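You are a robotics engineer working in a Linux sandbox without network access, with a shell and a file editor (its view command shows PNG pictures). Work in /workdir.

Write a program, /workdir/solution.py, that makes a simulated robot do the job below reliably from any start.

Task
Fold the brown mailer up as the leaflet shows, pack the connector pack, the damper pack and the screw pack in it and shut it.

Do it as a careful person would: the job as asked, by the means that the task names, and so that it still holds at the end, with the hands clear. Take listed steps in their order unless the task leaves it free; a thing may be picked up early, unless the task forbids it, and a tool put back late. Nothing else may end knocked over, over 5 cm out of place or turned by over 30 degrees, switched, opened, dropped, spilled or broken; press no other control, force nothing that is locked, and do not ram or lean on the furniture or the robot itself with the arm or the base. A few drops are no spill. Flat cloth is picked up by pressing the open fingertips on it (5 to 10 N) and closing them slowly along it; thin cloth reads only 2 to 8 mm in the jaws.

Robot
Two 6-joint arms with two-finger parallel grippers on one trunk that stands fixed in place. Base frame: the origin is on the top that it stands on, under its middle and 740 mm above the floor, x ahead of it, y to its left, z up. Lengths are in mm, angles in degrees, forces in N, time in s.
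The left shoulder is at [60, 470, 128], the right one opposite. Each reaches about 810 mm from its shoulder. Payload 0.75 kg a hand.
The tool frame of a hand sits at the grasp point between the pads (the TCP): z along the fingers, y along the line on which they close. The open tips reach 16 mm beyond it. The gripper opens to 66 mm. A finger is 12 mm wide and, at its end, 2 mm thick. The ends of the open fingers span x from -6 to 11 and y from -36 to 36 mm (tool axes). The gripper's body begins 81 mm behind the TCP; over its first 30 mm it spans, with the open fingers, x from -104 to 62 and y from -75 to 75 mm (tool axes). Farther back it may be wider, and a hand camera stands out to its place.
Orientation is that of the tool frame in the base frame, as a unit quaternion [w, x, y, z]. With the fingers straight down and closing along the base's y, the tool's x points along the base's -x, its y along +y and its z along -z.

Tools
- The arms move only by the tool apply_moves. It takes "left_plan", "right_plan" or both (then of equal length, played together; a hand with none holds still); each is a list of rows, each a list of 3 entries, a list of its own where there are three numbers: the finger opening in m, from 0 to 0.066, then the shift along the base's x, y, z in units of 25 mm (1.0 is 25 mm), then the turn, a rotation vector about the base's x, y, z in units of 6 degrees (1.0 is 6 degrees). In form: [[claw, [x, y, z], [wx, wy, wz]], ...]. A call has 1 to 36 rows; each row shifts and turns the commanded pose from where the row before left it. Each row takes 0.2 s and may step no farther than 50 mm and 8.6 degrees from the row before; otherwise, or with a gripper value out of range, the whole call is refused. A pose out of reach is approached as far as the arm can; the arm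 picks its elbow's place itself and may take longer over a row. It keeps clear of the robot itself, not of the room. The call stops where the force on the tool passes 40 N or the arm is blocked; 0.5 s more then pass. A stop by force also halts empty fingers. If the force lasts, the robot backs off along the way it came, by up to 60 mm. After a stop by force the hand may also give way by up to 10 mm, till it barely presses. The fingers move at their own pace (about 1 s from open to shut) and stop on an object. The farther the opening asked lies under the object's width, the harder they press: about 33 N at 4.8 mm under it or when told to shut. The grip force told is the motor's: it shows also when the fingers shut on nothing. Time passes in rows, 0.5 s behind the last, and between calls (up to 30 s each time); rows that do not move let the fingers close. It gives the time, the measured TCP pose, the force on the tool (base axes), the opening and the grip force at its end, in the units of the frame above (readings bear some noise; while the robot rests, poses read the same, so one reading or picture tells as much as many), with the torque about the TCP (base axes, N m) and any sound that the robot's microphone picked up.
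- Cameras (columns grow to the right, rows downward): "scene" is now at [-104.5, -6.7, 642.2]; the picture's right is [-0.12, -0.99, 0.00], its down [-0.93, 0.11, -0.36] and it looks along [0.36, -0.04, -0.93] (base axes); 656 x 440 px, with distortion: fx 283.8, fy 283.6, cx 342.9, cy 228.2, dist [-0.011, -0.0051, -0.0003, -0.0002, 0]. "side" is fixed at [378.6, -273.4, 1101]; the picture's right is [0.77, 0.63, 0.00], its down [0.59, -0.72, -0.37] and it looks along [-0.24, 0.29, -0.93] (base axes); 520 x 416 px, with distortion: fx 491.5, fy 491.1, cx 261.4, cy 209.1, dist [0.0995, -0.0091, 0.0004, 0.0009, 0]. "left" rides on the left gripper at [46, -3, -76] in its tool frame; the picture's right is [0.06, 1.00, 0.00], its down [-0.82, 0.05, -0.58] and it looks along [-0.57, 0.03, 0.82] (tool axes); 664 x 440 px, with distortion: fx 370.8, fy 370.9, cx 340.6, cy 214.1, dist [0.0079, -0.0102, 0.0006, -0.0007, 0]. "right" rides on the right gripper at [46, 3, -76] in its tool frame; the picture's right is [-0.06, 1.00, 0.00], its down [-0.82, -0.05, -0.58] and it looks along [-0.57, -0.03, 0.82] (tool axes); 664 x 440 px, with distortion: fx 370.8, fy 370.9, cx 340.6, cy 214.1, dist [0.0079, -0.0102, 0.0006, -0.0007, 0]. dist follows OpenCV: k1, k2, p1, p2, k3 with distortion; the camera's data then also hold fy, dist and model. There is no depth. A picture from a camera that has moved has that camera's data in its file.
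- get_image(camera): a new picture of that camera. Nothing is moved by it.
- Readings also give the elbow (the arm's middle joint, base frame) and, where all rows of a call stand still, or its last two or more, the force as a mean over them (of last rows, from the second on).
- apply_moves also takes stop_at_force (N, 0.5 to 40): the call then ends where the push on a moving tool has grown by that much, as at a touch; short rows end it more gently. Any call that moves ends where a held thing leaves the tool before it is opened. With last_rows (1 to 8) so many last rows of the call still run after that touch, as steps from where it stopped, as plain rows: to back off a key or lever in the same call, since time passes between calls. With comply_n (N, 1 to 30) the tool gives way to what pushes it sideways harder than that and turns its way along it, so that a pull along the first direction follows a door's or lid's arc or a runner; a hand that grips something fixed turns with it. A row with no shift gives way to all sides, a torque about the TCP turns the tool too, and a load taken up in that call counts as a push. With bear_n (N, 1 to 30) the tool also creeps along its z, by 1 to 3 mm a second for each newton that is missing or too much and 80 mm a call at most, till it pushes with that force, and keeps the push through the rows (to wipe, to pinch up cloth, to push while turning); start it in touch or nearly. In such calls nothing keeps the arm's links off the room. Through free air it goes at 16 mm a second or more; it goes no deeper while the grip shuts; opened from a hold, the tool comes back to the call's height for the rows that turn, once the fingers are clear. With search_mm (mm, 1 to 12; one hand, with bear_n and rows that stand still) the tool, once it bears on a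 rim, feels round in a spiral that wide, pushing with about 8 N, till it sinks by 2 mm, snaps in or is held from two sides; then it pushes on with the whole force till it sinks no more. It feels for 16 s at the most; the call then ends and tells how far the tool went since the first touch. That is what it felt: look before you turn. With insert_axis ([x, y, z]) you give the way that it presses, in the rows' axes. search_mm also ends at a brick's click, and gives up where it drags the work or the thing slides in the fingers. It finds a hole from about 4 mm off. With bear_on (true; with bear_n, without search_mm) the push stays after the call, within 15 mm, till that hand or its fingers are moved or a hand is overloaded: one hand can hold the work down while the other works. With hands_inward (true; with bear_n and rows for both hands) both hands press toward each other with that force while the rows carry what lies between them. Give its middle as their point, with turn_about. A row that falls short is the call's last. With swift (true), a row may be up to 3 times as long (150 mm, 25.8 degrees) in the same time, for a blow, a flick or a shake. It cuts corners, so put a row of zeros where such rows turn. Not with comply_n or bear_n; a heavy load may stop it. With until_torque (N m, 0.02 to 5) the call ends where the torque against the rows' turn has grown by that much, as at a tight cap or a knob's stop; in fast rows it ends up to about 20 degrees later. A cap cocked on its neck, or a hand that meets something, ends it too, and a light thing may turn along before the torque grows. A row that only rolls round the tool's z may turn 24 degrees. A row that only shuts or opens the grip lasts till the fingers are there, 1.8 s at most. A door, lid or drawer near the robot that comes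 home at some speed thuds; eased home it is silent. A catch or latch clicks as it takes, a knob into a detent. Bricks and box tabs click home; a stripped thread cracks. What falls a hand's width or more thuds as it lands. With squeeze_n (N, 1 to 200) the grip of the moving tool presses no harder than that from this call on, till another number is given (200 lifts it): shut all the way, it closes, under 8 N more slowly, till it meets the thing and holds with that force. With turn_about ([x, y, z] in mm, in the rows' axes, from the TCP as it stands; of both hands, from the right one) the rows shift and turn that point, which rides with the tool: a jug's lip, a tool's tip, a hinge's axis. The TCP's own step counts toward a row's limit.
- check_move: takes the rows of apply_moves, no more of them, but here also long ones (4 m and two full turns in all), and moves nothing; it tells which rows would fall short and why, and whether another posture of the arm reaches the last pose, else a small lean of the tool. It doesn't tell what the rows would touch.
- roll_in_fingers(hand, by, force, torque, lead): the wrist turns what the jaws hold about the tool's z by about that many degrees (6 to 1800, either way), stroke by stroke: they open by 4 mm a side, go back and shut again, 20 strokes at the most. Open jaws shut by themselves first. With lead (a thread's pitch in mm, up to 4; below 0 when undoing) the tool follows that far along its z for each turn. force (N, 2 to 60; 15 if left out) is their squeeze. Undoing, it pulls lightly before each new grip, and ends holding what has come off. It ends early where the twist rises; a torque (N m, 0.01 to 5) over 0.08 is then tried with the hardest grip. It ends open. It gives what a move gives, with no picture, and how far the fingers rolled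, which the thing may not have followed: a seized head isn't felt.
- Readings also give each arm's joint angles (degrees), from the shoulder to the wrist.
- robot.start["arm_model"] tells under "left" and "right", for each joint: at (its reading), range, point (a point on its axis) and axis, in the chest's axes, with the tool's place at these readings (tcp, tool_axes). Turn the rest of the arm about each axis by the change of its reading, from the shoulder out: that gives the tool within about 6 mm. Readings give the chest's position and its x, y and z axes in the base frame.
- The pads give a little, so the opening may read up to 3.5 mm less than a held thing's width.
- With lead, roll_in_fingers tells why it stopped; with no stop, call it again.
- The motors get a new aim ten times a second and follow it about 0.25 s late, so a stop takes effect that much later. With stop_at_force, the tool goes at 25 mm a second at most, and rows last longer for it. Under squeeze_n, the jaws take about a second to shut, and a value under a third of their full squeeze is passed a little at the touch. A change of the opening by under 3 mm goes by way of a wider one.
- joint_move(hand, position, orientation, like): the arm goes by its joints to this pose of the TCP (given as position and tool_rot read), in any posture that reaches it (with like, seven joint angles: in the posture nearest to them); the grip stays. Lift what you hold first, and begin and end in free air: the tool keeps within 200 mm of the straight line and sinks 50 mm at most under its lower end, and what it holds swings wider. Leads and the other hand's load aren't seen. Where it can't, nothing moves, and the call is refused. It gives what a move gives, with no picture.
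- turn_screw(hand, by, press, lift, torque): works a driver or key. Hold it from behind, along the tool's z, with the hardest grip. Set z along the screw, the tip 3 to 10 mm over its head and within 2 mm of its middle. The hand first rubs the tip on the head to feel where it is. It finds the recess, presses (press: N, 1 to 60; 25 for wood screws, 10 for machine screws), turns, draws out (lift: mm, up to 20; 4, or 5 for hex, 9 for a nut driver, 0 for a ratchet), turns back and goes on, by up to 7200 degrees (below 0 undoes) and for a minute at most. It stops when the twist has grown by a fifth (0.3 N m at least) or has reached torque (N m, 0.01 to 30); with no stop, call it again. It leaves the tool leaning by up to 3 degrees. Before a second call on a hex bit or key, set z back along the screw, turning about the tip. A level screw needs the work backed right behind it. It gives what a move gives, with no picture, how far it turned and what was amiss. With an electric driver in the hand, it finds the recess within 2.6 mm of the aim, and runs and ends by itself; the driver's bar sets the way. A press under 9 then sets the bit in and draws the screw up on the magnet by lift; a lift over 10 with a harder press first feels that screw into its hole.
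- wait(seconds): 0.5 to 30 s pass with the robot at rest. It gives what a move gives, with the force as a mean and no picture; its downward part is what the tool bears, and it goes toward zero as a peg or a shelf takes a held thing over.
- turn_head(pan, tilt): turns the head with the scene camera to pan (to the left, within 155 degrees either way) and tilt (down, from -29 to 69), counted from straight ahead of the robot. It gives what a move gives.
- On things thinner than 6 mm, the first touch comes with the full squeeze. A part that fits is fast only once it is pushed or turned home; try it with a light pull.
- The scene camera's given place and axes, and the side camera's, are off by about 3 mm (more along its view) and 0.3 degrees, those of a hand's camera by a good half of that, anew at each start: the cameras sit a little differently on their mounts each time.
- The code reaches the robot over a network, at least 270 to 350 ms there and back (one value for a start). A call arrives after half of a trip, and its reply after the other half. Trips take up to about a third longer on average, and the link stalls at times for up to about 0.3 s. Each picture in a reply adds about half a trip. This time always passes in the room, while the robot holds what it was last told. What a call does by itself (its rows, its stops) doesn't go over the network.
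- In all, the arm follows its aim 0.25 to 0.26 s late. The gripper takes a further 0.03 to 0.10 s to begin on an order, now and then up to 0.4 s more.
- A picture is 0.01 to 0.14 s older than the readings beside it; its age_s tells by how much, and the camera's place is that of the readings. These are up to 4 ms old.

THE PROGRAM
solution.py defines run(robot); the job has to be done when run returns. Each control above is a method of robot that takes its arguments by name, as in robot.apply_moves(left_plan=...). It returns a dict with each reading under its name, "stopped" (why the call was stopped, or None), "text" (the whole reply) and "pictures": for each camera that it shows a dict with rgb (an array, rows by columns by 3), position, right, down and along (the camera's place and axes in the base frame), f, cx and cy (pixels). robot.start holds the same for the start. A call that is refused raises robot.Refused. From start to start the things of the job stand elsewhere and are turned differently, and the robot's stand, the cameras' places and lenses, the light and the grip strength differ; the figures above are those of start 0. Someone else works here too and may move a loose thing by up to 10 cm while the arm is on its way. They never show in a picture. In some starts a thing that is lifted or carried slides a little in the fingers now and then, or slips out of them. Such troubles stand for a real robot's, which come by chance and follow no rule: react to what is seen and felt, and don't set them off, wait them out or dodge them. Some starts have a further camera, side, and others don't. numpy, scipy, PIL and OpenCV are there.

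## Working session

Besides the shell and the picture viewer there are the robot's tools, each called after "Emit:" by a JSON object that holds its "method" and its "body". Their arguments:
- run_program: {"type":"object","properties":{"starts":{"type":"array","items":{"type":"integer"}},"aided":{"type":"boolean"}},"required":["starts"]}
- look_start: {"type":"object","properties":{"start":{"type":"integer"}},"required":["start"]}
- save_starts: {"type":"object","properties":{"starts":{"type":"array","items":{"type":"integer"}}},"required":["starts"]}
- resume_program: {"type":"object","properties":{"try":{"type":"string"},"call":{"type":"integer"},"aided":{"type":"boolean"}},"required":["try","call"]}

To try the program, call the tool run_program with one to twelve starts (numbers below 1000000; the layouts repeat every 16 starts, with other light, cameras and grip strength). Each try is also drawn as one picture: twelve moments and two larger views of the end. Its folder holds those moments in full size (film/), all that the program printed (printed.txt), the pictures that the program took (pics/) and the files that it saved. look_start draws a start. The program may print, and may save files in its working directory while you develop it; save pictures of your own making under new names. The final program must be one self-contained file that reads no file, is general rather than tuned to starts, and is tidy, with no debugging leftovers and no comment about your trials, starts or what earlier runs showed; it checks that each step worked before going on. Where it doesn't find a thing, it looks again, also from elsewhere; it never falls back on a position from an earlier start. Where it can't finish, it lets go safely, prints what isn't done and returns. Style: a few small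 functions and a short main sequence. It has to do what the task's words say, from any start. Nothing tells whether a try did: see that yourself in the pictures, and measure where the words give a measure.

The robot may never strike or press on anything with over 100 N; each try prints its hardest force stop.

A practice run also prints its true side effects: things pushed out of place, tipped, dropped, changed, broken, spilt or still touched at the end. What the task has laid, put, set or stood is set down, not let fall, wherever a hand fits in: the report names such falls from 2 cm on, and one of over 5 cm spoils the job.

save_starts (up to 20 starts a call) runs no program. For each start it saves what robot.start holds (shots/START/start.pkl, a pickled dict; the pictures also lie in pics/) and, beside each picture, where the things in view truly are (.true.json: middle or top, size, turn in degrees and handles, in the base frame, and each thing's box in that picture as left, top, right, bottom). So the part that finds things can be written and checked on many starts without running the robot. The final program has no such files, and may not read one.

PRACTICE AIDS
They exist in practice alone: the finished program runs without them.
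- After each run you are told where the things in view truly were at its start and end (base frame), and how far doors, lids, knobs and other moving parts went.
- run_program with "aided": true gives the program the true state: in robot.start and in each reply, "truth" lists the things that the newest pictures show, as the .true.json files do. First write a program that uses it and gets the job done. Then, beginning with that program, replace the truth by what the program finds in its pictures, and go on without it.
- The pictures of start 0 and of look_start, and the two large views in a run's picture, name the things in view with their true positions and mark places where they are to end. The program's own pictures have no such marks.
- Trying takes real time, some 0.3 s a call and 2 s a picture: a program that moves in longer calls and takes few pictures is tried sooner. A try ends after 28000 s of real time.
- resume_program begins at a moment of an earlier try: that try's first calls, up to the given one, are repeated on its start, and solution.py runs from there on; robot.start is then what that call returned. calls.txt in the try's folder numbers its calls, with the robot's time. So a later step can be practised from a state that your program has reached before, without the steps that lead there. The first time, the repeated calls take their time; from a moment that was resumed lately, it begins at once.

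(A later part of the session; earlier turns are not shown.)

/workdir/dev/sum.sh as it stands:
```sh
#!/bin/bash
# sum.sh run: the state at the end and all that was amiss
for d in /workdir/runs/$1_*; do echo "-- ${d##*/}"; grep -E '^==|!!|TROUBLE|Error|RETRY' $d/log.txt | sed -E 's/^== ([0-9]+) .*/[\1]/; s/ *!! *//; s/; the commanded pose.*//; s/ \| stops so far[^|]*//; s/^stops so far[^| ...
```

Emit:
{"method": "run_program", "body": {"starts": [1,2,10,14,15,12], "aided": true}}

```text
start 1: the program ran to its end; ended at 86 s after 44 calls; force stops 0; side effects: spares box front is still touched; picture: runs/037_start1/film.png
truly, at the start (base frame, mm): brown mailer middle [180.0, -43.0, 2.0], turned 66.0 degrees; connector pack middle [141.0, 334.0, 28.0], turned 86.0 degrees; brown mailer inside top [177.0, -41.0, 3.0], turned 66.0 degrees; damper pack middle [220.0, 330.0, 23.0], turned 91.0 degrees; screw pack middle [62.0, 338.0, 22.0], turned 81.0 degrees; parts board middle [138.0, 334.0, 6.0], turned 87.0 degrees; brown mailer right inner wall middle [262.0, 139.0, 2.0], turned to 0.0 degrees (shut 90.0, open 0.0); brown mailer right wall top middle [248.0, 107.0, 2.0], turned to 0.0 degrees (shut 90.0, open 0.0); brown mailer left front ear middle [212.0, -190.0, 2.0], turned to -0.0 degrees (shut 90.0, open 0.0); brown mailer right outer wall middle [233.0, 76.0, 2.0], turned to -0.0 degrees (shut 90.0, open 0.0); brown mailer right back ear middle [149.0, 104.0, 2.0], turned to 0.0 degrees (shut 90.0, open 0.0); brown mailer right lid wing middle [61.0, 132.0, 2.0], turned to 0.0 degrees (shut 90.0, open 0.0); brown mailer left inner wall middle [98.0, -225.0, 2.0], turned to 0.0 degrees (shut 90.0, open 0.0); brown mailer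 right front ear middle [311.0, 31.0, 2.0], turned to -0.0 degrees (shut 90.0, open 0.0); brown mailer left wall top middle [113.0, -193.0, 2.0], turned to 0.0 degrees (shut 90.0, open 0.0)
truly, at the end (base frame, mm): brown mailer middle [256.0, -188.0, 2.0], turned 67.0 degrees; connector pack middle [141.0, 334.0, 28.0], turned 86.0 degrees; brown mailer inside top [252.0, -187.0, 3.0], turned 67.0 degrees; damper pack middle [220.0, 330.0, 23.0], turned 91.0 degrees; screw pack middle [62.0, 338.0, 22.0], turned 81.0 degrees; brown mailer front wall middle [329.0, -219.0, 25.0], turned to 49.2 degrees (shut 90.0, open 0.0); brown mailer left front ear middle [282.0, -330.0, 25.0], turned to 0.6 degrees (shut 90.0, open 0.0); brown mailer left outer wall middle [206.0, -308.0, 2.0], turned to 0.0 degrees (shut 90.0, open 0.0); brown mailer left wall top middle [192.0, -340.0, 2.0], turned to 0.0 degrees (shut 90.0, open 0.0); brown mailer right front ear middle [375.0, -107.0, 24.0], turned to 0.0 degrees (shut 90.0, open 0.0); brown mailer left inner wall middle [179.0, -372.0, 2.0], turned to -0.0 degrees (shut 90.0, open 0.0); brown mailer back wall middle [172.0, -153.0, 2.0], turned to 0.0 degrees (shut 90.0, open 0.0); brown mailer left back ear middle [127.0, -266.0, 2.0], turned to 1.2 degrees (shut 90.0, open 0.0); brown mailer right outer wall middle [306.0, -68.0, 2.0], turned to -0.0 degrees (shut 90.0, open 0.0); parts board middle [138.0, 334.0, 6.0], turned 87.0 degrees; brown mailer right wall top middle [319.0, -36.0, 2.0], turned to 0.0 degrees (shut 90.0, open 0.0)
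truly, parts that move: brown mailer right inner wall turns from 90 (shut) to 0 (open) degrees: 0 at the start, 0 to 0 on the way, 0 at the end; brown mailer right wall top turns from 90 (shut) to 0 (open) degrees: 0 at the start, 0 to 0 on the way, 0 at the end; brown mailer left front ear turns from 90 (shut) to 0 (open) degrees: -0 at the start, -0 to 0.6 on the way, 0.6 at the end; brown mailer right outer wall turns from 90 (shut) to 0 (open) degrees: -0 at the start, -0.1 to -0 on the way, -0 at the end; brown mailer right back ear turns from 90 (shut) to 0 (open) degrees: 0 at the start, 0 to 0.2 on the way, 0.2 at the end; brown mailer right lid wing turns from 90 (shut) to 0 (open) degrees: 0 at the start, 0 to 0.1 on the way, 0.1 at the end; brown mailer left inner wall turns from 90 (shut) to 0 (open) degrees: 0 at the start, 0 to 0 on the way, -0 at the end; brown mailer right front ear turns from 90 (shut) to 0 (open) degrees: -0 at the start, -0 to -0 on the way, 0 at the end

start 2: the program ran to its end; ended at 453 s after 220 calls; force stops 0; side effects: spares box left dust is still touched; picture: runs/037_start2/film.png
truly, at the start (base frame, mm): brown mailer middle [168.0, -78.0, 2.0], turned 118.0 degrees; connector pack middle [116.0, 256.0, 28.0], turned 106.0 degrees; brown mailer inside top [164.0, -80.0, 3.0], turned 118.0 degrees; damper pack middle [191.0, 279.0, 23.0], turned 111.0 degrees; screw pack middle [40.0, 232.0, 22.0], turned 101.0 degrees; brown mailer left inner wall middle [262.0, -254.0, 2.0], turned to 0.0 degrees (shut 90.0, open 0.0); brown mailer left wall top middle [245.0, -224.0, 2.0], turned to 0.0 degrees (shut 90.0, open 0.0); brown mailer left outer wall middle [229.0, -193.0, 2.0], turned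 to -0.0 degrees (shut 90.0, open 0.0); brown mailer left front ear middle [304.0, -143.0, 2.0], turned to -0.0 degrees (shut 90.0, open 0.0); brown mailer left back ear middle [146.0, -227.0, 2.0], turned to 0.0 degrees (shut 90.0, open 0.0); parts board middle [113.0, 255.0, 6.0], turned 107.0 degrees; brown mailer left lid wing middle [61.0, -260.0, 2.0], turned to 0.0 degrees (shut 90.0, open 0.0)
truly, at the end (base frame, mm): brown mailer middle [130.0, -33.0, 4.0], turned 81.0 degrees; connector pack middle [118.0, -78.0, 21.0], turned 171.0 degrees; brown mailer inside top [126.0, -33.0, 5.0], turned 81.0 degrees; damper pack middle [125.0, -32.0, 16.0], turned 169.0 degrees; screw pack middle [132.0, 18.0, 15.0], turned 170.0 degrees; brown mailer left lid wing middle [114.0, -118.0, 98.0], turned to 92.9 degrees (shut 90.0, open 0.0); brown mailer left wall top middle [117.0, -128.0, 67.0], turned to 87.6 degrees (shut 90.0, open 0.0); brown mailer right lid wing middle [142.0, 54.0, 98.0], turned to 86.9 degrees (shut 90.0, open 0.0); brown mailer left inner wall middle [117.0, -124.0, 36.0], turned to 91.8 degrees (shut 90.0, open 0.0); brown mailer right wall top middle [148.0, 60.0, 66.0], turned to 92.7 degrees (shut 90.0, open 0.0); brown mailer left outer wall middle [116.0, -131.0, 35.0], turned to 89.5 degrees (shut 90.0, open 0.0); brown mailer left front ear middle [150.0, -133.0, 34.0], turned to 89.5 degrees (shut 90.0, open 0.0); brown mailer right front ear middle [180.0, 55.0, 34.0], turned to 89.5 degrees (shut 90.0, open 0.0); brown mailer left back ear middle [83.0, -122.0, 35.0], turned to 89.5 degrees (shut 90.0, open 0.0); brown mailer right inner wall middle [146.0, 57.0, 35.0], turned to 86.7 degrees (shut 90.0, open 0.0); brown mailer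 right outer wall middle [147.0, 64.0, 35.0], turned to 89.5 degrees (shut 90.0, open 0.0)
truly, parts that move: brown mailer left inner wall turns from 90 (shut) to 0 (open) degrees: 0 at the start, 0 to 108.5 on the way, 91.8 at the end; brown mailer left wall top turns from 90 (shut) to 0 (open) degrees: 0 at the start, 0 to 99.3 on the way, 87.6 at the end; brown mailer left outer wall turns from 90 (shut) to 0 (open) degrees: -0 at the start, -0 to 90.4 on the way, 89.5 at the end; brown mailer left front ear turns from 90 (shut) to 0 (open) degrees: -0 at the start, -0.9 to 162.7 on the way, 89.5 at the end; brown mailer left back ear turns from 90 (shut) to 0 (open) degrees: 0 at the start, -5.1 to 158.1 on the way, 89.5 at the end; brown mailer left lid wing turns from 90 (shut) to 0 (open) degrees: 0 at the start, -1.3 to 92.9 on the way, 92.9 at the end; brown mailer right front ear turns from 90 (shut) to 0 (open) degrees: -0 at the start, -0.6 to 163.1 on the way, 89.5 at the end; brown mailer front wall turns from 90 (shut) to 0 (open) degrees: 0 at the start, 0 to 97.3 on the way, 87.2 at the end

start 10: the program ran to its end; ended at 70 s after 37 calls; force stops 0; side effects: none; picture: runs/037_start10/film.png
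truly, at the start (base frame, mm): brown mailer middle [165.0, -93.0, 2.0], turned 55.0 degrees; connector pack middle [158.0, 262.0, 28.0], turned 86.0 degrees; brown mailer inside top [162.0, -91.0, 3.0], turned 55.0 degrees; damper pack middle [236.0, 257.0, 23.0], turned 91.0 degrees; screw pack middle [79.0, 267.0, 22.0], turned 81.0 degrees; parts board middle [155.0, 262.0, 6.0], turned 87.0 degrees; brown mailer left front ear middle [169.0, -244.0, 2.0], turned to -0.0 degrees (shut 90.0, open 0.0); brown mailer front wall middle [239.0, -145.0, 2.0], turned to 0.0 degrees (shut 90.0, open 0.0); brown mailer right inner wall middle [279.0, 70.0, 2.0], turned to 0.0 degrees (shut 90.0, open 0.0)
truly, at the end (base frame, mm): brown mailer middle [292.0, -183.0, 2.0], turned 63.0 degrees; connector pack middle [158.0, 262.0, 28.0], turned 86.0 degrees; brown mailer inside top [289.0, -181.0, 3.0], turned 63.0 degrees; damper pack middle [236.0, 257.0, 23.0], turned 91.0 degrees; screw pack middle [79.0, 267.0, 22.0], turned 81.0 degrees; brown mailer left front ear middle [314.0, -330.0, 16.0], turned to 0.0 degrees (shut 90.0, open 0.0); brown mailer front wall middle [369.0, -222.0, 17.0], turned to 29.1 degrees (shut 90.0, open 0.0); brown mailer left outer wall middle [234.0, -299.0, 2.0], turned to 0.0 degrees (shut 90.0, open 0.0); brown mailer left wall top middle [218.0, -330.0, 2.0], turned to 0.0 degrees (shut 90.0, open 0.0); brown mailer left inner wall middle [203.0, -361.0, 2.0], turned to 0.0 degrees (shut 90.0, open 0.0); brown mailer left back ear middle [158.0, -251.0, 2.0], turned to 0.6 degrees (shut 90.0, open 0.0); brown mailer back wall middle [211.0, -142.0, 2.0], turned to -0.5 degrees (shut 90.0, open 0.0); brown mailer right front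 ear middle [423.0, -113.0, 16.0], turned to 0.0 degrees (shut 90.0, open 0.0); brown mailer right outer wall middle [351.0, -67.0, 2.0], turned to -0.3 degrees (shut 90.0, open 0.0); parts board middle [155.0, 262.0, 6.0], turned 87.0 degrees; brown mailer right wall top middle [366.0, -36.0, 1.0], turned to 0.0 degrees (shut 90.0, open 0.0)
truly, parts that move: brown mailer left front ear turns from 90 (shut) to 0 (open) degrees: -0 at the start, -0 to -0 on the way, 0 at the end; brown mailer front wall turns from 90 (shut) to 0 (open) degrees: 0 at the start, 0 to 80.5 on the way, 29.1 at the end; brown mailer right inner wall turns from 90 (shut) to 0 (open) degrees: 0 at the start, 0 to 0 on the way, 0 at the end; brown mailer right front ear turns from 90 (shut) to 0 (open) degrees: -0 at the start, -0 to -0 on the way, 0 at the end; brown mailer left outer wall turns from 90 (shut) to 0 (open) degrees: -0 at the start, -0 to 0.6 on the way, 0 at the end; brown mailer right wall top turns from 90 (shut) to 0 (open) degrees: 0 at the start, 0 to 0 on the way, 0 at the end; brown mailer left wall top turns from 90 (shut) to 0 (open) degrees: 0 at the start, 0 to 0 on the way, 0 at the end; brown mailer right back ear turns from 90 (shut) to 0 (open) degrees: 0 at the start, 0 to 0.1 on the way, 0.1 at the end

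start 14: the program ran to its end; ended at 281 s after 132 calls; force stops 0; side effects: spares box front is still touched; spares box right inner is still touched; picture: runs/037_start14/film.png
truly, at the start (base frame, mm): brown mailer middle [169.0, -53.0, 2.0], turned 109.0 degrees; connector pack middle [124.0, 289.0, 28.0], turned 119.0 degrees; brown mailer inside top [165.0, -54.0, 3.0], turned 109.0 degrees; damper pack middle [192.0, 328.0, 23.0], turned 124.0 degrees; screw pack middle [55.0, 249.0, 22.0], turned 114.0 degrees; brown mailer front wall middle [254.0, -23.0, 2.0], turned to 0.0 degrees (shut 90.0, open 0.0); brown mailer right front ear middle [212.0, 91.0, 2.0], turned to -0.0 degrees (shut 90.0, open 0.0); brown mailer left front ear middle [293.0, -138.0, 2.0], turned to -0.0 degrees (shut 90.0, open 0.0); brown mailer right outer wall middle [125.0, 69.0, 2.0], turned to -0.0 degrees (shut 90.0, open 0.0); brown mailer right wall top middle [114.0, 102.0, 2.0], turned to 0.0 degrees (shut 90.0, open 0.0); brown mailer left outer wall middle [212.0, -176.0, 2.0], turned to -0.0 degrees (shut 90.0, open 0.0); brown mailer right inner wall middle [102.0, 135.0, 2.0], turned to 0.0 degrees (shut 90.0, open 0.0); brown mailer back wall middle [83.0, -83.0, 2.0], turned to -0.0 degrees (shut 90.0, open 0.0); brown mailer left wall top middle [223.0, -209.0, 2.0], turned to 0.0 degrees (shut 90.0, open 0.0); brown mailer right back ear middle [44.0, 31.0, 2.0], turned to 0.0 degrees (shut 90.0, open 0.0); brown mailer left inner wall middle [235.0, -241.0, 2.0], turned to 0.0 degrees (shut 90.0, open 0.0)
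truly, at the end (base frame, mm): brown mailer middle [418.0, -7.0, 11.0], turned 115.0 degrees; connector pack middle [124.0, 289.0, 28.0], turned 119.0 degrees; brown mailer inside top [414.0, -9.0, 12.0], turned 115.0 degrees; damper pack middle [192.0, 328.0, 23.0], turned 124.0 degrees; screw pack middle [55.0, 249.0, 22.0], turned 114.0 degrees; brown mailer right front ear middle [409.0, 96.0, 56.0], turned to 83.0 degrees (shut 90.0, open 0.0); brown mailer front wall middle [474.0, 18.0, 53.0], turned to 72.8 degrees (shut 90.0, open 0.0); brown mailer right inner wall middle [360.0, 88.0, 78.0], turned to 66.2 degrees (shut 90.0, open 0.0); brown mailer right outer wall middle [364.0, 99.0, 36.0], turned to 48.7 degrees (shut 90.0, open 0.0); brown mailer right wall top middle [351.0, 115.0, 63.0], turned to 40.7 degrees (shut 90.0, open 0.0); brown mailer left inner wall middle [501.0, -188.0, 11.0], turned to -0.0 degrees (shut 90.0, open 0.0); brown mailer right back ear middle [324.0, 61.0, 41.0], turned to 74.5 degrees (shut 90.0, open 0.0); brown mailer left wall top middle [487.0, -157.0, 11.0], turned to -0.0 degrees (shut 90.0, open 0.0); brown mailer left front ear middle [525.0, -92.0, 51.0], turned to -0.9 degrees (shut 90.0, open 0.0); brown mailer back wall middle [348.0, -40.0, 26.0], turned to 62.6 degrees (shut 90.0, open 0.0); brown mailer left outer wall middle [472.0, -125.0, 11.0], turned to 0.6 degrees (shut 90.0, open 0.0)
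truly, parts that move: brown mailer front wall turns from 90 (shut) to 0 (open) degrees: 0 at the start, 0 to 99.3 on the way, 72.8 at the end; brown mailer right front ear turns from 90 (shut) to 0 (open) degrees: -0 at the start, -1 to 162.3 on the way, 83 at the end; brown mailer left front ear turns from 90 (shut) to 0 (open) degrees: -0 at the start, -1.1 to -0 on the way, -0.9 at the end; brown mailer right outer wall turns from 90 (shut) to 0 (open) degrees: -0 at the start, -0.7 to 90.1 on the way, 48.7 at the end; brown mailer right wall top turns from 90 (shut) to 0 (open) degrees: 0 at the start, 0 to 75.5 on the way, 40.7 at the end; brown mailer left outer wall turns from 90 (shut) to 0 (open) degrees: -0 at the start, -0.1 to 2 on the way, 0.6 at the end; brown mailer right inner wall turns from 90 (shut) to 0 (open) degrees: 0 at the start, 0 to 111.3 on the way, 66.2 at the end; brown mailer back wall turns from 90 (shut) to 0 (open) degrees: -0 at the start, -0.1 to 137.8 on the way, 62.6 at the end

start 15: the program ran to its end; ended at 483 s after 233 calls; force stops 0; side effects: none; picture: runs/037_start15/film.png
truly, at the start (base frame, mm): brown mailer middle [198.0, -43.0, 2.0], turned 118.0 degrees; connector pack middle [207.0, 286.0, 28.0], turned 98.0 degrees; brown mailer inside top [195.0, -45.0, 3.0], turned 118.0 degrees; damper pack middle [285.0, 298.0, 23.0], turned 103.0 degrees; screw pack middle [129.0, 273.0, 22.0], turned 93.0 degrees; brown mailer left inner wall middle [291.0, -220.0, 2.0], turned to 0.0 degrees (shut 90.0, open 0.0); brown mailer left wall top middle [275.0, -189.0, 2.0], turned to 0.0 degrees (shut 90.0, open 0.0); parts board middle [204.0, 285.0, 6.0], turned 99.0 degrees; brown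 mailer left outer wall middle [259.0, -158.0, 2.0], turned to -0.0 degrees (shut 90.0, open 0.0); brown mailer left back ear middle [176.0, -192.0, 2.0], turned to 0.0 degrees (shut 90.0, open 0.0); brown mailer left front ear middle [334.0, -109.0, 2.0], turned to -0.0 degrees (shut 90.0, open 0.0); brown mailer left lid wing middle [90.0, -225.0, 2.0], turned to 0.0 degrees (shut 90.0, open 0.0)
truly, at the end (base frame, mm): brown mailer middle [112.0, -9.0, 2.0], turned 91.0 degrees; connector pack middle [111.0, -59.0, 19.0], turned 180.0 degrees; brown mailer inside top [108.0, -9.0, 3.0], turned 91.0 degrees; damper pack middle [107.0, -10.0, 14.0], turned 175.0 degrees; screw pack middle [110.0, 43.0, 13.0], turned 179.0 degrees; parts board middle [204.0, 285.0, 6.0], turned 99.0 degrees; brown mailer left front ear middle [147.0, -103.0, 33.0], turned to 89.5 degrees (shut 90.0, open 0.0); brown mailer left wall top middle [113.0, -104.0, 65.0], turned to 89.4 degrees (shut 90.0, open 0.0); brown mailer left lid wing middle [117.0, -96.0, 66.0], turned to 88.4 degrees (shut 90.0, open 0.0); brown mailer right front ear middle [144.0, 87.0, 33.0], turned to 89.5 degrees (shut 90.0, open 0.0); brown mailer right wall top middle [110.0, 87.0, 65.0], turned to 80.8 degrees (shut 90.0, open 0.0); brown mailer left outer wall middle [113.0, -107.0, 33.0], turned to 89.5 degrees (shut 90.0, open 0.0); brown mailer left inner wall middle [113.0, -100.0, 34.0], turned to 90.0 degrees (shut 90.0, open 0.0); brown mailer tuck flap middle [184.0, -7.0, 100.0], turned to 46.0 degrees (shut 90.0, open 0.0); brown mailer right outer wall middle [110.0, 90.0, 33.0], turned to 89.6 degrees (shut 90.0, open 0.0); brown mailer right inner wall middle [110.0, 83.0, 35.0], turned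 to 98.5 degrees (shut 90.0, open 0.0)
truly, parts that move: brown mailer left inner wall turns from 90 (shut) to 0 (open) degrees: 0 at the start, 0 to 109.1 on the way, 90 at the end; brown mailer left wall top turns from 90 (shut) to 0 (open) degrees: 0 at the start, 0 to 99.1 on the way, 89.4 at the end; brown mailer left outer wall turns from 90 (shut) to 0 (open) degrees: -0 at the start, -0.1 to 90.4 on the way, 89.5 at the end; brown mailer left back ear turns from 90 (shut) to 0 (open) degrees: 0 at the start, 0 to 158.6 on the way, 89.5 at the end; brown mailer left front ear turns from 90 (shut) to 0 (open) degrees: -0 at the start, -1.4 to 162.9 on the way, 89.5 at the end; brown mailer left lid wing turns from 90 (shut) to 0 (open) degrees: 0 at the start, -1.7 to 91.7 on the way, 88.4 at the end; brown mailer right front ear turns from 90 (shut) to 0 (open) degrees: -0 at the start, -0.8 to 163.4 on the way, 89.5 at the end; brown mailer right inner wall turns from 90 (shut) to 0 (open) degrees: 0 at the start, 0 to 109.3 on the way, 98.5 at the end

start 12: the program ran to its end; ended at 83 s after 45 calls; force stops 0; side effects: spares box front is still touched; picture: runs/037_start12/film.png
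truly, at the start (base frame, mm): brown mailer middle [174.0, -61.0, 2.0], turned 67.0 degrees; connector pack middle [119.0, 284.0, 28.0], turned 121.0 degrees; brown mailer inside top [170.0, -60.0, 3.0], turned 67.0 degrees; damper pack middle [186.0, 326.0, 23.0], turned 126.0 degrees; screw pack middle [53.0, 242.0, 22.0], turned 116.0 degrees; parts board middle [117.0, 282.0, 6.0], turned 122.0 degrees; brown mailer right inner wall middle [253.0, 122.0, 2.0], turned to 0.0 degrees (shut 90.0, open 0.0); brown mailer right wall top middle [239.0, 90.0, 2.0], turned to 0.0 degrees (shut 90.0, open 0.0); brown mailer left front ear middle [207.0, -208.0, 2.0], turned to -0.0 degrees (shut 90.0, open 0.0); brown mailer right outer wall middle [225.0, 58.0, 2.0], turned to -0.0 degrees (shut 90.0, open 0.0); brown mailer right back ear middle [140.0, 85.0, 2.0], turned to 0.0 degrees (shut 90.0, open 0.0); brown mailer right front ear middle [304.0, 15.0, 2.0], turned to -0.0 degrees (shut 90.0, open 0.0); brown mailer right lid wing middle [52.0, 112.0, 2.0], turned to 0.0 degrees (shut 90.0, open 0.0); brown mailer left inner wall middle [94.0, -244.0, 2.0], turned to 0.0 degrees (shut 90.0, open 0.0); brown mailer left wall top middle [108.0, -213.0, 2.0], turned to 0.0 degrees (shut 90.0, open 0.0); brown mailer front wall middle [256.0, -97.0, 2.0], turned to 0.0 degrees (shut 90.0, open 0.0)
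truly, at the end (base frame, mm): brown mailer middle [247.0, -188.0, 2.0], turned 66.0 degrees; connector pack middle [119.0, 284.0, 28.0], turned 121.0 degrees; brown mailer inside top [243.0, -186.0, 3.0], turned 66.0 degrees; damper pack middle [186.0, 326.0, 23.0], turned 126.0 degrees; screw pack middle [53.0, 242.0, 22.0], turned 116.0 degrees; brown mailer front wall middle [320.0, -220.0, 25.0], turned to 48.4 degrees (shut 90.0, open 0.0); brown mailer left front ear middle [271.0, -331.0, 24.0], turned to 0.0 degrees (shut 90.0, open 0.0); brown mailer left outer wall middle [195.0, -307.0, 2.0], turned to 0.0 degrees (shut 90.0, open 0.0); brown mailer left wall top middle [181.0, -339.0, 2.0], turned to 0.0 degrees (shut 90.0, open 0.0); brown mailer right front ear middle [368.0, -109.0, 24.0], turned to 0.0 degrees (shut 90.0, open 0.0); brown mailer left inner wall middle [167.0, -370.0, 2.0], turned to 0.0 degrees (shut 90.0, open 0.0); brown mailer back wall middle [164.0, -152.0, 2.0], turned to -0.0 degrees (shut 90.0, open 0.0); brown mailer left back ear middle [117.0, -263.0, 2.0], turned to 1.2 degrees (shut 90.0, open 0.0); brown mailer right outer wall middle [299.0, -69.0, 2.0], turned to -0.0 degrees (shut 90.0, open 0.0); brown mailer right wall top middle [313.0, -37.0, 2.0], turned to 0.0 degrees (shut 90.0, open 0.0); parts board middle [117.0, 282.0, 6.0], turned 122.0 degrees
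truly, parts that move: brown mailer right inner wall turns from 90 (shut) to 0 (open) degrees: 0 at the start, 0 to 0 on the way, 0 at the end; brown mailer right wall top turns from 90 (shut) to 0 (open) degrees: 0 at the start, 0 to 0 on the way, 0 at the end; brown mailer left front ear turns from 90 (shut) to 0 (open) degrees: -0 at the start, -0 to -0 on the way, 0 at the end; brown mailer right outer wall turns from 90 (shut) to 0 (open) degrees: -0 at the start, -0 to 0.1 on the way, -0 at the end; brown mailer right back ear turns from 90 (shut) to 0 (open) degrees: 0 at the start, 0 to 0.1 on the way, 0.1 at the end; brown mailer right front ear turns from 90 (shut) to 0 (open) degrees: -0 at the start, -0 to -0 on the way, 0 at the end; brown mailer right lid wing turns from 90 (shut) to 0 (open) degrees: 0 at the start, 0 to 0.1 on the way, 0.1 at the end; brown mailer left inner wall turns from 90 (shut) to 0 (open) degrees: 0 at the start, 0 to 0 on the way, 0 at the end
```

```bash
/workdir/dev/sum.sh 037
```

```text
-- 037_start1
[0] [1] [2] [3] TROUBLE the card is not between the fingers == end call 44 fw=49 box=256,-188,2/-23/0 
-- 037_start10
[0] [1] [2] [3] TROUBLE the card is not between the fingers == end call 37 fw=29 box=292,-183,2/-27/0 
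-- 037_start12
[0] [1] [2] [3] TROUBLE the card is not between the fingers == end call 45 fw=48 box=247,-188,2/-24/0 
-- 037_start14
[0] [1] [2] [3] [4] [5] [6] [7] stopped in row 2 (left hand): the held thing left the tool [8] [9] [10] joints {-1: array([ 13.7,  80. ,  27.5,  75.9, 108.2, -22. ])} right hand out of reach, approached as far as the arm can: row 8 (row 8: the arm is stretched; short by 4.0 mm and 1.0 degrees) TROUBLE a pose was out of reach == end call 132 Lbe=74 Lfe=83 Liw=66 Low=49 Lwt=41 Rlw=-11 bw=63 fw=73 lid=-33 box=418,-7,11/25/11 
-- 037_start15
[0] [1] [2] [3] [4] [5] [6] [7] heard: click, click [8] [9] [10] [11] heard: click, click [12] [13] [14] [15] [16] [17] joints {1: array([-87. , -28.9, 136.3,  12.9,  30.5,  -6.7])} [18] == end call 233 Lbe=90 Lfe=90 Liw=98 Llw=88 Low=90 Lwt=81 Rbe=90 Rfe=90 Riw=90 Rlw=88 Row=90 Rwt=89 bw=89 fw=88 lid=86 tf=46 box=112,-9,2/1/0 
-- 037_start2
[0] [1] [2] [3] [4] [5] [6] [7] heard: click, click [8] [9] [10] [11] heard: click, click [12] [13] [14] [15] [16] [17] joints {1: array([-90.8, -17.1, 136.4,  10.1,  13.7,  19.4])} [18] joints {1: array([-51.9,  53.3,  55.1, -58.7, 124.4, 122.5])} left hand out of reach, approached as far as the arm can: row 2 (row 2: joint 5 at its end (1 is at the shoulder); short by 17.0 mm and 0.0 degrees) TROUBLE a pose was out of reach == end call 220 Lbe=90 Lfe=90 Liw=87 Llw=87 Low=90 Lwt=93 Rbe=90 Rfe=90 Riw=92 Rlw=93 Row=90 Rwt=88 bw=88 fw=87 lid=-17 tf=57 box=130,-33,4/-9/2 
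```

```bash
cd /workdir/runs; for s in 1 10 12; do echo "-- $s"; awk '/see 0/,0' 037_start$s/log.txt | cut -c1-150 | grep -vE '^[0-9]+ r\([-0-9]+ [-0-9]+ [2-4]\) e'; done
```

```text
-- 1
  see 0 [180.2 -45.1 -24.4] err [ 0.2 -2.1 -0.4] q 0.91 0.85 0.80 0.77 0.78 0.74 0.83 0.87 0.73 0.84 0.86
340 {1: array([ 0.5, -0. ,  0. , -2.2, -0.4, -1.5]), -1: array([-0.8, -0. ,  0.6, -0.6,  1.2, -1.5])}
== 1 tow_to_edge call 18 box=180,-43,2/-24/0
34 r(21 -1 5) e(0 2 5) r0 F(0 -5 14) g0 l(-14 325 169) e(0 1 -1) r0 F(2 0 -1) g0 | box=181,-42,2/-24/0
47 r(83 -132 167) e(1 1 -3) r0 F(0 2 1) g0 | box=287,-104,2/-27/0
  see 1 [ 286.9 -105.7  -26.9] err [-0.1 -1.7  0.1] q 0.90
57 r(52 -117 168) e(0 -1 -2) r0 F(1 2 1) g0 | box=309,-133,2/-28/0
  see 2 [ 308.6 -134.2  -28.5] err [-0.4 -1.2 -0.5] q 0.92
== 2 raise_front_wall call 33 box=309,-133,2/-28/0
  see 3 [ 308.5 -134.2  -28.6] err [-0.5 -1.2 -0.6] q 0.91
62 r(119 -77 10) e(2 0 -1) r0 F(-2 -2 1) g66 | 
64 r(86 -77 20) e(-3 0 -1) r2 F(-2 0 0) g3 | bw=2 fw=26 box=308,-131,4/-29/2
66 r(86 -76 21) e(-2 0 0) r2 F(0 -1 0) g2 | fw=28 box=309,-132,4/-29/2
69 r(50 -76 33) e(1 2 -1) r1 F(3 2 1) g2 | Rbe=2 Row=2 bw=0 fw=100 box=299,-198,4/-15/2
72 r(72 -78 29) e(1 0 -1) r0 F(-2 0 0) g2 | fw=59 box=300,-199,2/-15/1
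75 r(94 -95 101) e(0 -1 -3) r1 F(0 1 -2) g26 | Row=0 fw=50 box=293,-205,2/-17/0
== 3 raise_back_wall call 40 fw=50 box=293,-205,2/-17/0
  see 4 [ 292.  -206.8  -17.6] err [-1.  -1.8 -0.6] fw 30(50) bw 1(-0) lid -2(0) q 0.93
79 r(131 -85 42) e(2 -1 1) r0 F(-3 -2 1) g40 | 
84 r(107 -57 31) e(1 -1 -1) r0 F(2 2 -1) g0 | box=256,-188,2/-23/0
86 r(107 -57 31) e(1 -2 -2) r0 F(3 2 0) g0 | 
TROUBLE the card is not between the fingers
== end call 44 fw=49 box=256,-188,2/-23/0
-- 10
  see 0 [166.3 -91.9 -34.7] err [1.3 1.1 0.3] q 0.90 0.80 0.80 0.73 0.86 0.81 0.81 0.89 0.89 0.86 0.92
340 {1: array([-1.4,  0.5, -0.3,  3.8, -1. ,  1.7]), -1: array([ 1.2,  0.7, -0.7, -2.9, -0.5,  0. ])}
== 1 tow_to_edge call 18 box=165,-93,2/-35/0
32 r(19 3 5) e(-1 2 5) r0 F(2 -4 13) g0 l(-93 366 168) e(-1 1 -2) r0 F(2 1 0) g0 | box=166,-92,2/-35/0
35 r(29 5 5) e(-8 4 7) r1 F(-3 -5 14) g0 | box=193,-95,2/-34/0
44 r(70 -116 169) e(-2 1 -1) r0 F(1 1 0) g0 | box=303,-122,2/-33/0
  see 1 [ 302.9 -119.9  -32.2] err [-0.1  2.1  0.8] q 0.90
== 2 raise_front_wall call 26 box=303,-122,2/-33/0
  see 2 [ 303.  -119.9  -32.3] err [-0.   2.1  0.7] q 0.90
48 r(117 -72 12) e(-1 0 1) r0 F(-2 -2 1) g66 | 
50 r(105 -70 19) e(-3 0 -1) r1 F(0 1 -1) g8 | bw=3 fw=13 box=286,-111,6/-34/3
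52 r(105 -70 20) e(-2 1 -1) r1 F(-1 0 -2) g7 | box=286,-111,6/-34/4
55 r(71 -68 46) e(-5 10 13) r3 F(-3 5 14) g9 | bw=0 fw=80 box=307,-178,2/-34/1
58 r(92 -70 33) e(-1 3 3) r2 F(-4 0 7) g5 | fw=49 box=299,-185,2/-27/0
60 r(117 -93 104) e(-2 0 0) r0 F(0 1 -2) g26 | fw=39 box=294,-185,2/-28/0
== 3 raise_back_wall call 33 fw=39 box=294,-185,2/-28/0
  see 3 [ 294.8 -182.2  -27.4] err [0.8 2.8 0.6] fw 61(39) bw 0(-0) lid -1(-0) q 0.82
64 r(99 -75 72) e(0 1 0) r0 F(-2 -2 0) g40 | 
68 r(62 -57 31) e(0 0 -1) r0 F(2 2 -2) g0 | fw=29 box=292,-183,2/-27/0
70 r(62 -57 31) e(0 -1 -1) r0 F(2 2 0) g0 | 
TROUBLE the card is not between the fingers
== end call 37 fw=29 box=292,-183,2/-27/0
-- 12
  see 0 [177.8 -60.8 -23.3] err [ 3.8  0.2 -0.3] q 0.92 0.85 0.82 0.81 0.79 0.87 0.82 0.87 0.93 0.89 0.89
343 {1: array([-0.4, -0. ,  0.2,  1.2, -1.4, -0.1]), -1: array([-0.7, -0.2,  0.4,  2.3, -1.5, -2.9])}
== 1 tow_to_edge call 18 box=174,-61,2/-23/0
46 r(79 -126 168) e(-1 2 -2) r0 F(2 3 1) g0 | box=284,-110,2/-26/0
  see 1 [ 287.9 -109.   -26.1] err [ 3.9  1.  -0.1] q 0.90
56 r(54 -112 167) e(-2 0 -3) r0 F(1 1 0) g0 | box=303,-135,2/-28/0
  see 2 [ 307.1 -133.9  -27.4] err [4.1 1.1 0.6] q 0.92
== 2 raise_front_wall call 34 box=303,-135,2/-28/0
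  see 3 [ 307.1 -133.9  -27.4] err [4.1 1.1 0.6] q 0.92
60 r(122 -71 10) e(0 0 0) r0 F(-2 -1 0) g66 | 
62 r(88 -72 19) e(-2 1 -2) r2 F(-1 0 -1) g3 | bw=2 fw=28 box=304,-133,3/-28/2
64 r(87 -73 19) e(-2 1 -1) r1 F(-1 0 0) g2 | box=305,-133,3/-28/2
67 r(56 -74 33) e(1 1 -1) r1 F(1 2 1) g2 | bw=0 fw=99 box=294,-199,3/-16/1
69 r(77 -74 29) e(0 0 -1) r0 F(-3 1 0) g2 | fw=59 box=294,-200,3/-15/1
72 r(104 -89 102) e(1 1 -2) r0 F(-1 0 -2) g26 | fw=49 box=284,-206,2/-18/0
== 3 raise_back_wall call 41 fw=49 box=284,-206,2/-18/0
  see 4 [ 288.3 -204.7  -18.1] err [ 4.3  1.3 -0.1] fw 29(49) bw 1(-0) lid -2(0) q 0.96
76 r(134 -77 40) e(0 1 0) r0 F(-2 -1 1) g40 | 
81 r(112 -50 31) e(1 0 -1) r0 F(1 2 -1) g0 | box=247,-188,2/-24/0
82 r(112 -51 31) e(2 -1 -1) r0 F(3 2 0) g0 | 
TROUBLE the card is not between the fingers
== end call 45 fw=48 box=247,-188,2/-24/0
```

```bash
cd /workdir/runs; grep -A1 "see 0" 037_start14/log.txt; awk '/== 6/,/== 8/' 037_start14/log.txt | cut -c1-150; echo; grep -A1 "see 0" 037_start15/log.txt; awk '/== 12/,0' 037_start15/log.txt | cut -c1-170 | sed 's/Lbe=90.*Rwt=..//'
```

```text
  see 0 [171.3 -53.5  19.8] err [ 2.3 -0.5  0.8] q 0.90 0.85 0.79 0.82 0.78 0.84 0.85 0.88 0.80 0.91 0.69
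341 {1: array([ 0.8,  0. , -0.5, -2.6, -0.1,  2.1]), -1: array([ 1.4,  0. ,  0. , -2.8, -2.1, -1.8])}
== 6 square_at_pole call 84 Lbe=88 Lfe=89 Liw=6 Low=88 Lwt=6 bw=56 fw=88 lid=-15 box=283,-61,2/-25/0
179 l(-121 297 171) e(0 -1 1) r0 F(2 0 1) g0 | Lbe=75 Lfe=83 Low=41
180 r(63 -55 30) e(0 2 0) r0 F(0 1 -2) g2 | box=282,-62,2/-26/0
185 r(64 -56 28) e(7 5 -1) r2 F(5 1 3) g2 | Lbe=82 bw=88 lid=-13 box=81,-76,2/-44/0
186 r(63 -55 28) e(4 7 4) r2 F(10 -10 32) g2 | Lbe=86 Lfe=86 bw=91 fw=90 box=80,-75,2/-44/0
  see 10 [ 83.5 -72.9 -42.7] err [3.5 2.1 0.3] bw 84(91) lid -5(-13) Low 41(40) q 0.90
189 l(25 232 50) e(-1 1 0) r0 F(1 -1 1) g0 | Liw=1 Low=34 Lwt=1 box=80,-74,2/-43/0
192 l(14 107 105) e(2 2 -2) r0 F(1 0 -1) g0 | Lbe=89 Lfe=89 Low=84 Lwt=3
== 7 roll_sideleft call 91 Lbe=89 Lfe=89 Liw=2 Low=84 Lwt=3 bw=92 fw=90 lid=-13 box=80,-74,2/-43/0
195 l(14 84 54) e(3 -1 5) r1 F(-2 1 4) g55 | Liw=14 Low=90 Lwt=68
198 l(12 83 20) e(1 -3 4) r1 F(-3 0 2) g41 | Liw=77 Lwt=72
199 l(11 88 13) e(0 -2 1) r0 F(2 -2 2) g32 | Liw=86 Lwt=76
   !! stopped in row 2 (left hand): the held thing left the tool; the commanded pose is now the measured one
201 l(11 94 10) e(0 -5 2) r1 F(0 1 0) g17 | Liw=106 Lwt=69
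202 l(9 94 6) e(-3 -5 -2) r1 F(4 -5 0) g14 | fw=88
209 l(7 95 6) e(-3 -4 -2) r1 F(4 -4 0) g8 | Liw=111 box=81,-74,2/-43/0
211 l(5 95 76) e(-1 1 -5) r0 F(3 -3 0) g0 | Lbe=87 Lfe=85 Liw=67 Low=52 Lwt=41 box=82,-73,3/-43/1
213 l(5 94 65) e(0 0 3) r1 F(-1 1 6) g0 | Liw=75 Low=50 Lwt=45 box=82,-74,2/-43/0
214 l(5 94 64) e(0 -1 8) r1 F(-5 3 18) g0 | Lfe=88
215 l(5 94 65) e(0 -1 11) r1 F(-4 3 18) g0 | Lfe=91
217 l(-67 393 167) e(1 0 -3) r0 F(2 1 1) g0 | Lfe=85 Liw=66
== 8 hand_over call 102 Lbe=88 Lfe=85 Liw=66 Low=51 Lwt=45 bw=91 fw=88 lid=-13 box=82,-74,2/-43/0

  see 0 [201.1 -43.   27.5] err [ 3.1 -0.  -0.5] q 0.88 0.85 0.82 0.71 0.79 0.81 0.73 0.85 0.84 0.78 0.67
391 {1: array([-1.5,  0.7, -1. ,  3.7, -0.2,  2.2]), -1: array([-0.4,  0. ,  0.2,  0.5, -0.4, -2.9])}
== 12 bend_tuck call 144  bw=86 fw=88 lid=-9 box=329,-59,2/25/0
303 l(62 57 37) e(2 0 0) r0 F(0 -1 -2) g2 | box=328,-57,2/26/0
305 l(62 57 38) e(2 -1 1) r0 F(1 -5 -1) g2 | box=266,-9,3/26/1
306 l(61 58 36) e(1 -2 5) r1 F(0 1 9) g2 | box=265,-10,2/25/0
  see 15 [268.8 -10.6  25.1] err [ 3.8 -0.6  0.1] lid -16(-9) q 0.90
310 r(-102 -96 220) e(0 1 0) r0 F(0 -1 1) g60 | 
312 r(-96 -63 201) e(0 -1 -1) r0 F(-1 -2 1) g60 | 
314 r(-96 -62 200) e(0 0 -1) r0 F(-2 0 1) g2 | tf=-2
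318 r(-58 -62 170) e(1 0 5) r1 F(1 0 6) g2 | lid=-7 tf=116
321 r(-69 -62 194) e(-1 0 0) r1 F(4 1 2) g2 | lid=-9 tf=57
326 r(-74 -241 169) e(-1 0 -1) r0 F(3 0 0) g0 | 
== 13 stand_at_pole call 154  bw=86 fw=88 lid=-9 tf=57 box=265,-10,2/25/0
327 l(61 58 38) e(1 0 1) r0 F(0 0 -2) g2 | box=264,-8,3/25/1
330 l(62 59 36) e(1 0 -1) r0 F(1 -4 -1) g2 | box=118,-14,2/1/0
331 l(62 60 36) e(1 0 5) r0 F(-2 4 11) g2 | box=116,-14,2/0/0
335 l(186 274 170) e(3 0 0) r0 F(0 0 -2) g0 | box=117,-14,2/0/0
== 14 packconnector call 158  bw=86 fw=88 lid=-9 tf=57 box=117,-14,2/0/0
336 l(185 274 170) e(2 0 0) r0 F(0 -2 -2) g0 | 
  pack 1 connector scene true 207,286,28/98/0 fit 1.6 floor 1 err 9 1 -1
339 l(97 328 140) e(1 1 -1) r0 F(0 0 0) g66 | 
340 l(97 328 111) e(1 2 0) r0 F(0 0 2) g66 | 
  pack 2 connector left true 207,286,28/98/0 fit 6.0 floor 12 err 3 -1 0
342 l(89 325 66) e(0 1 -1) r1 F(1 0 1) g66 | 
  pack 3 connector left true 207,286,28/98/0 fit 5.4 floor 12 err 3 -1 0
346 l(93 300 31) e(0 1 -1) r0 F(0 0 2) g66 | 
348 l(93 301 31) e(0 1 -1) r0 F(-1 0 7) g50 | 
  see 16 [116.2 -12.6  -0.2] err [-0.8  1.4 -0.2] lid -13(-9) q 0.91
354 l(-5 -45 99) e(-1 1 -5) r1 F(1 -6 1) g50 | 
  held [-1.4 -0.4  1.1] 7
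357 l(-5 -47 27) e(-1 0 3) r0 F(0 0 0) g50 | 
360 l(-5 -46 26) e(-1 1 1) r0 F(0 -2 3) g57 | 
362 l(11 -24 98) e(2 0 3) r1 F(-1 5 0) g64 | 
  pack 4 connector left true 113,-62,19/180/0 fit 8.9 floor 12 err 5 3 0
366 l(184 274 171) e(1 0 1) r1 F(3 -2 1) g0 | 
== 15 packdamper call 175  bw=86 fw=88 lid=-9 tf=57 box=117,-14,2/0/0
367 l(184 274 171) e(1 0 1) r0 F(2 -1 1) g0 | 
  pack 5 damper scene true 285,298,23/103/0 fit 5.2 floor 12 err 3 -4 -0
370 l(167 332 143) e(2 0 1) r0 F(-2 2 -1) g66 | 
372 l(167 332 111) e(2 0 -1) r0 F(0 1 2) g66 | 
  pack 6 damper left true 285,298,23/103/0 fit 4.1 floor 1 err 7 -4 -0
374 l(170 332 45) e(1 0 -1) r0 F(0 -1 0) g66 | 
  pack 7 damper left true 285,298,23/103/0 fit 5.9 floor 12 err 5 -1 -0
376 l(166 338 56) e(-1 2 -1) r1 F(1 -1 -1) g66 | 
  pack 8 damper left true 285,298,23/103/0 fit 5.5 floor 12 err 5 -1 -0
379 l(173 312 22) e(1 1 0) r0 F(1 0 2) g40 | 
382 l(174 313 21) e(1 2 -1) r0 F(-1 1 4) g26 | 
  see 17 [116.3 -12.5  -0.2] err [-0.7  1.5 -0.2] lid -13(-9) q 0.90
387 l(-3 11 92) e(1 2 -2) r1 F(1 -5 -1) g26 | 
  held [ 0.5 -0.3 -2.5] 8
390 l(-4 9 17) e(0 0 3) r0 F(0 0 0) g26 | 
392 l(-4 9 15) e(-1 0 0) r0 F(1 -1 1) g33 | 
394 l(12 5 98) e(2 1 3) r0 F(-2 3 -1) g66 | 
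  pack 9 damper left true 112,-5,14/-180/0 fit 5.0 floor 1 err 3 1 0
398 l(182 274 170) e(-1 0 0) r0 F(2 -2 0) g0 | 
== 16 packscrew call 194  bw=86 fw=88 lid=-9 tf=57 box=117,-14,2/0/0
399 l(182 275 170) e(-1 1 0) r0 F(2 -1 1) g0 | 
  pack 10 screw scene true 129,273,22/93/0 fit 2.7 floor 12 err 5 -2 0
403 l(17 312 141) e(1 3 1) r1 F(1 0 1) g66 | 
404 l(16 312 111) e(1 2 1) r0 F(0 -1 2) g66 | 
  pack 11 screw left true 129,273,22/93/0 fit 5.0 floor 12 err 3 -1 0
406 l(15 314 55) e(2 2 0) r1 F(0 0 2) g66 | 
  pack 12 screw left true 129,273,22/93/0 fit 4.2 floor 12 err 3 0 0
410 l(17 289 20) e(2 1 0) r0 F(0 -2 1) g52 | 
412 l(17 289 19) e(2 2 -1) r1 F(0 -1 5) g39 | 
  see 18 [116.9 -12.6  -0.3] err [-0.1  1.4 -0.3] lid -14(-9) q 0.89
417 l(-5 56 89) e(-2 1 -4) r1 F(0 -5 -1) g39 | 
  held [ 0.1  0.  -3.8] 9
421 l(-4 55 14) e(-1 0 1) r1 F(0 -1 2) g39 | 
423 l(-4 50 14) e(-1 1 1) r1 F(1 -1 1) g45 | box=118,-9,2/1/0
425 l(10 24 97) e(0 1 2) r0 F(-2 4 -1) g66 | 
  pack 13 screw left true 114,41,13/179/0 fit 4.4 floor 1 err 2 1 1
429 l(188 267 168) e(1 1 -2) r0 F(2 -2 1) g0 | 
== 17 wings_in call 211  bw=86 fw=88 lid=-9 tf=57 box=118,-9,2/1/0
  see 19 [118.   -8.5   0.7] err [-0.   0.5 -0.3] lid -13(-9) tf 53(57) q 0.90
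   !! joints {1: array([-87. , -28.9, 136.3,  12.9,  30.5,  -6.7])}
433 l(-81 125 169) e(1 2 1) r0 F(1 2 -1) g50 r(-84 -121 167) e(-1 0 -2) r0 F(1 -2 -2) g50 | 
437 l(-72 120 119) e(1 2 -2) r0 F(0 -1 1) g5 r(-75 -117 117) e(-1 -2 -4) r0 F(0 0 0) g5 | box=119,-10,2/1/0
441 l(-39 87 128) e(3 1 1) r1 F(0 2 -2) g2 r(-46 -87 127) e(-1 -1 -1) r0 F(-1 -2 0) g2 | Llw=92 Rlw=90 box=118,-8,4/2/3
442 l(-39 87 128) e(3 0 1) r0 F(-1 3 -2) g2 r(-46 -87 127) e(-1 -1 -1) r0 F(0 -2 0) g2 | 
445 l(1 85 91) e(0 1 0) r1 F(-2 3 0) g2 r(-5 -88 94) e(-2 -1 2) r0 F(-3 -4 4) g2 | box=119,-7,5/2/2
== 18 shut_lid call 217  bw=86 fw=88 lid=-10 tf=57 box=119,-7,5/2/2
447 l(2 84 94) e(1 0 2) r1 F(-2 2 1) g18 | Llw=87 box=119,-7,3/2/1
452 l(184 265 170) e(1 0 0) r0 F(1 -1 1) g0 | bw=89 lid=40 box=121,-8,3/1/1
456 l(-1 17 212) e(1 3 2) r0 F(0 4 -1) g58 | box=122,-8,3/1/1
458 l(17 16 141) e(0 1 -1) r0 F(-1 -2 2) g58 | tf=62 box=122,-8,2/1/1
460 r(-6 -87 92) e(-1 1 1) r0 F(-1 -1 1) g18 | Rlw=87 box=123,-7,2/1/0
465 r(172 -256 168) e(-1 0 -2) r0 F(3 1 0) g0 | 
467 l(22 14 131) e(3 1 4) r0 F(0 1 2) g47 | lid=43 tf=86
469 l(30 15 119) e(4 0 5) r1 F(1 3 3) g39 | lid=50 tf=98 box=116,-8,2/1/0
470 l(35 14 111) e(3 0 6) r1 F(0 3 3) g39 | lid=56 box=115,-8,2/1/0
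472 l(39 15 101) e(4 0 6) r1 F(0 4 1) g39 | lid=61 box=115,-9,2/1/0
473 l(43 14 98) e(2 -1 14) r1 F(-1 6 10) g39 | lid=63 tf=96 box=112,-9,2/1/0
475 l(55 15 87) e(1 0 1) r0 F(2 -5 2) g46 | Llw=89 Rlw=89 lid=74 tf=59 box=111,-9,2/1/0
476 l(59 15 77) e(-2 0 5) r1 F(-1 0 3) g55 | lid=80
478 l(64 15 65) e(-1 0 8) r1 F(-1 3 9) g60 | lid=86 tf=41
482 l(192 265 171) e(-1 -1 1) r0 F(2 -1 1) g0 | tf=46 box=112,-9,2/1/0
  see 20 [117.9  -8.5   0.4] err [ 5.9  0.5 -0.6] lid 90(86) q 0.75
== end call 233  bw=89 fw=88 lid=86 tf=46 box=112,-9,2/1/0
```

```bash
cd /workdir/runs; cat 033_start6/log.txt | cut -c1-170 | sed 's/Lbe=90.*Rwt=..//'; echo;  awk '/== 16/,0' 037_start2/log.txt | tail -n +11 | cut -c1-170 | sed 's/Lbe=90.*Rwt=..//'
```

```text
== 16 shut_lid call 203  bw=90 fw=87 lid=37 tf=59 box=122,-10,2/-1/0
424 l(-2 86 94) e(-1 -1 2) r0 F(-1 1 1) g18 | Llw=87 box=121,-9,3/-1/1
429 l(174 271 170) e(-1 0 0) r0 F(3 -1 1) g0 | box=121,-8,3/-1/1
433 l(0 16 212) e(-1 1 2) r0 F(0 4 -1) g58 | 
436 l(20 14 145) e(-1 -1 2) r0 F(0 0 1) g58 | tf=63 box=121,-8,2/-1/1
439 r(1 -86 92) e(3 2 0) r0 F(1 1 0) g18 | Rlw=87 box=123,-7,2/-1/0
444 r(183 -249 169) e(2 1 -1) r0 F(3 1 1) g0 | lid=35 tf=66
446 l(22 13 131) e(2 0 4) r1 F(1 3 3) g47 | lid=39 tf=92 box=124,-7,2/-1/0
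449 l(29 13 119) e(0 -1 5) r1 F(-2 3 1) g39 | lid=47 tf=103 box=116,-8,2/0/0
451 l(34 14 111) e(0 -1 6) r0 F(0 3 3) g39 | lid=53
453 l(37 13 101) e(1 -1 5) r1 F(-1 3 2) g39 | lid=59
454 l(41 13 90) e(1 -1 5) r1 F(-1 3 3) g39 | lid=65
457 l(48 13 88) e(-4 -1 2) r1 F(1 -5 3) g46 | Llw=89 Rlw=89 fw=84 lid=71 tf=99 box=115,-8,2/0/0
459 l(55 13 76) e(-5 -1 4) r0 F(0 0 3) g55 | lid=78 tf=97
461 l(59 13 62) e(-5 -1 5) r1 F(-2 0 4) g60 | lid=88 tf=91
463 l(59 13 57) e(-5 -1 4) r1 F(-1 1 5) g60 | lid=91 tf=89
464 l(59 13 56) e(-4 -1 7) r1 F(-2 4 10) g60 | 
470 l(184 267 170) e(-1 -1 0) r0 F(3 -1 0) g0 | 
== end call 237  bw=91 fw=84 lid=91 tf=88 box=115,-8,2/0/0

407 l(-90 293 139) e(1 0 -1) r1 F(0 1 -1) g66 | 
408 l(-90 292 110) e(1 -1 0) r0 F(1 0 2) g66 | 
  pack 13 screw left true 91,249,22/100/0 fit 4.2 floor 12 err -6 -2 1
410 l(-94 293 55) e(0 -1 0) r0 F(1 -1 1) g66 | 
  pack 14 screw left true 91,249,22/100/0 fit 3.7 floor 12 err -6 -2 0
414 l(-86 270 19) e(0 -1 -1) r0 F(0 0 1) g52 | 
416 l(-86 270 19) e(1 0 -1) r0 F(0 1 6) g39 | 
  see 18 [124.3 -34.7  -8.5] err [-3.7 -0.7  0.5] lid -20(-30) q 0.95
421 l(-9 49 88) e(-2 -3 -5) r1 F(2 -5 0) g39 | lid=-18
  held [-0.7  1.1 -3.1] 9
424 l(-8 49 18) e(-1 -3 5) r1 F(1 1 12) g39 | 
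426 l(-8 50 12) e(-1 -2 -1) r0 F(1 0 2) g45 | 
429 l(7 24 97) e(1 0 2) r0 F(-2 5 0) g66 | box=129,-33,2/-8/0
  pack 15 screw left true 129,18,13/171/0 fit 4.5 floor 1 err -3 -1 -0
433 l(129 314 169) e(1 0 -1) r0 F(3 -1 1) g0 | 
== 17 wings_in call 212  bw=88 fw=87 lid=-18 tf=57 box=129,-33,2/-8/0
  see 19 [124.6 -33.6  -8.1] err [-4.4 -0.6 -0.1] lid -20(-18) tf 50(57) q 0.95
437 l(-94 118 165) e(0 -1 -1) r1 F(1 2 -1) g50 r(-88 -124 166) e(0 1 -1) r0 F(1 -1 -1) g50 | box=127,-34,2/-9/0
441 l(-83 114 115) e(2 0 -4) r1 F(0 0 1) g5 r(-81 -119 117) e(0 1 -2) r0 F(-1 0 1) g5 | box=128,-33,2/-9/0
   !! joints {1: array([-90.8, -17.1, 136.4,  10.1,  13.7,  19.4])}
445 l(-54 84 128) e(2 1 -1) r1 F(-1 3 -2) g2 r(-53 -88 129) e(0 1 0) r0 F(0 -3 0) g2 | Llw=90 Rlw=92 box=128,-32,4/-9/1
446 l(-53 84 129) e(2 1 -1) r1 F(-2 4 -2) g2 r(-52 -88 129) e(0 1 0) r1 F(0 -3 -1) g2 | 
450 l(-6 86 91) e(0 0 0) r0 F(-3 6 -1) g2 r(-3 -85 93) e(0 1 1) r1 F(-2 -5 4) g2 | box=130,-34,4/-9/2
== 18 shut_lid call 218  bw=88 fw=87 lid=-17 tf=57 box=130,-34,4/-9/2
452 l(-5 83 93) e(2 -2 1) r1 F(-1 0 1) g18 | Llw=87 box=130,-33,4/-9/2
   !! joints {1: array([-51.9,  53.3,  55.1, -58.7, 124.4, 122.5])}
   !! left hand out of reach, approached as far as the arm can: row 2 (row 2: joint 5 at its end (1 is at the shoulder); short by 17.0 mm and 0.0 degrees)
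453 l(36 84 98) e(-86 -232 -72) r142 F(-4 3 0) g18 | 
TROUBLE a pose was out of reach
== end call 220  bw=88 fw=87 lid=-17 tf=57 box=130,-33,4/-9/2
```

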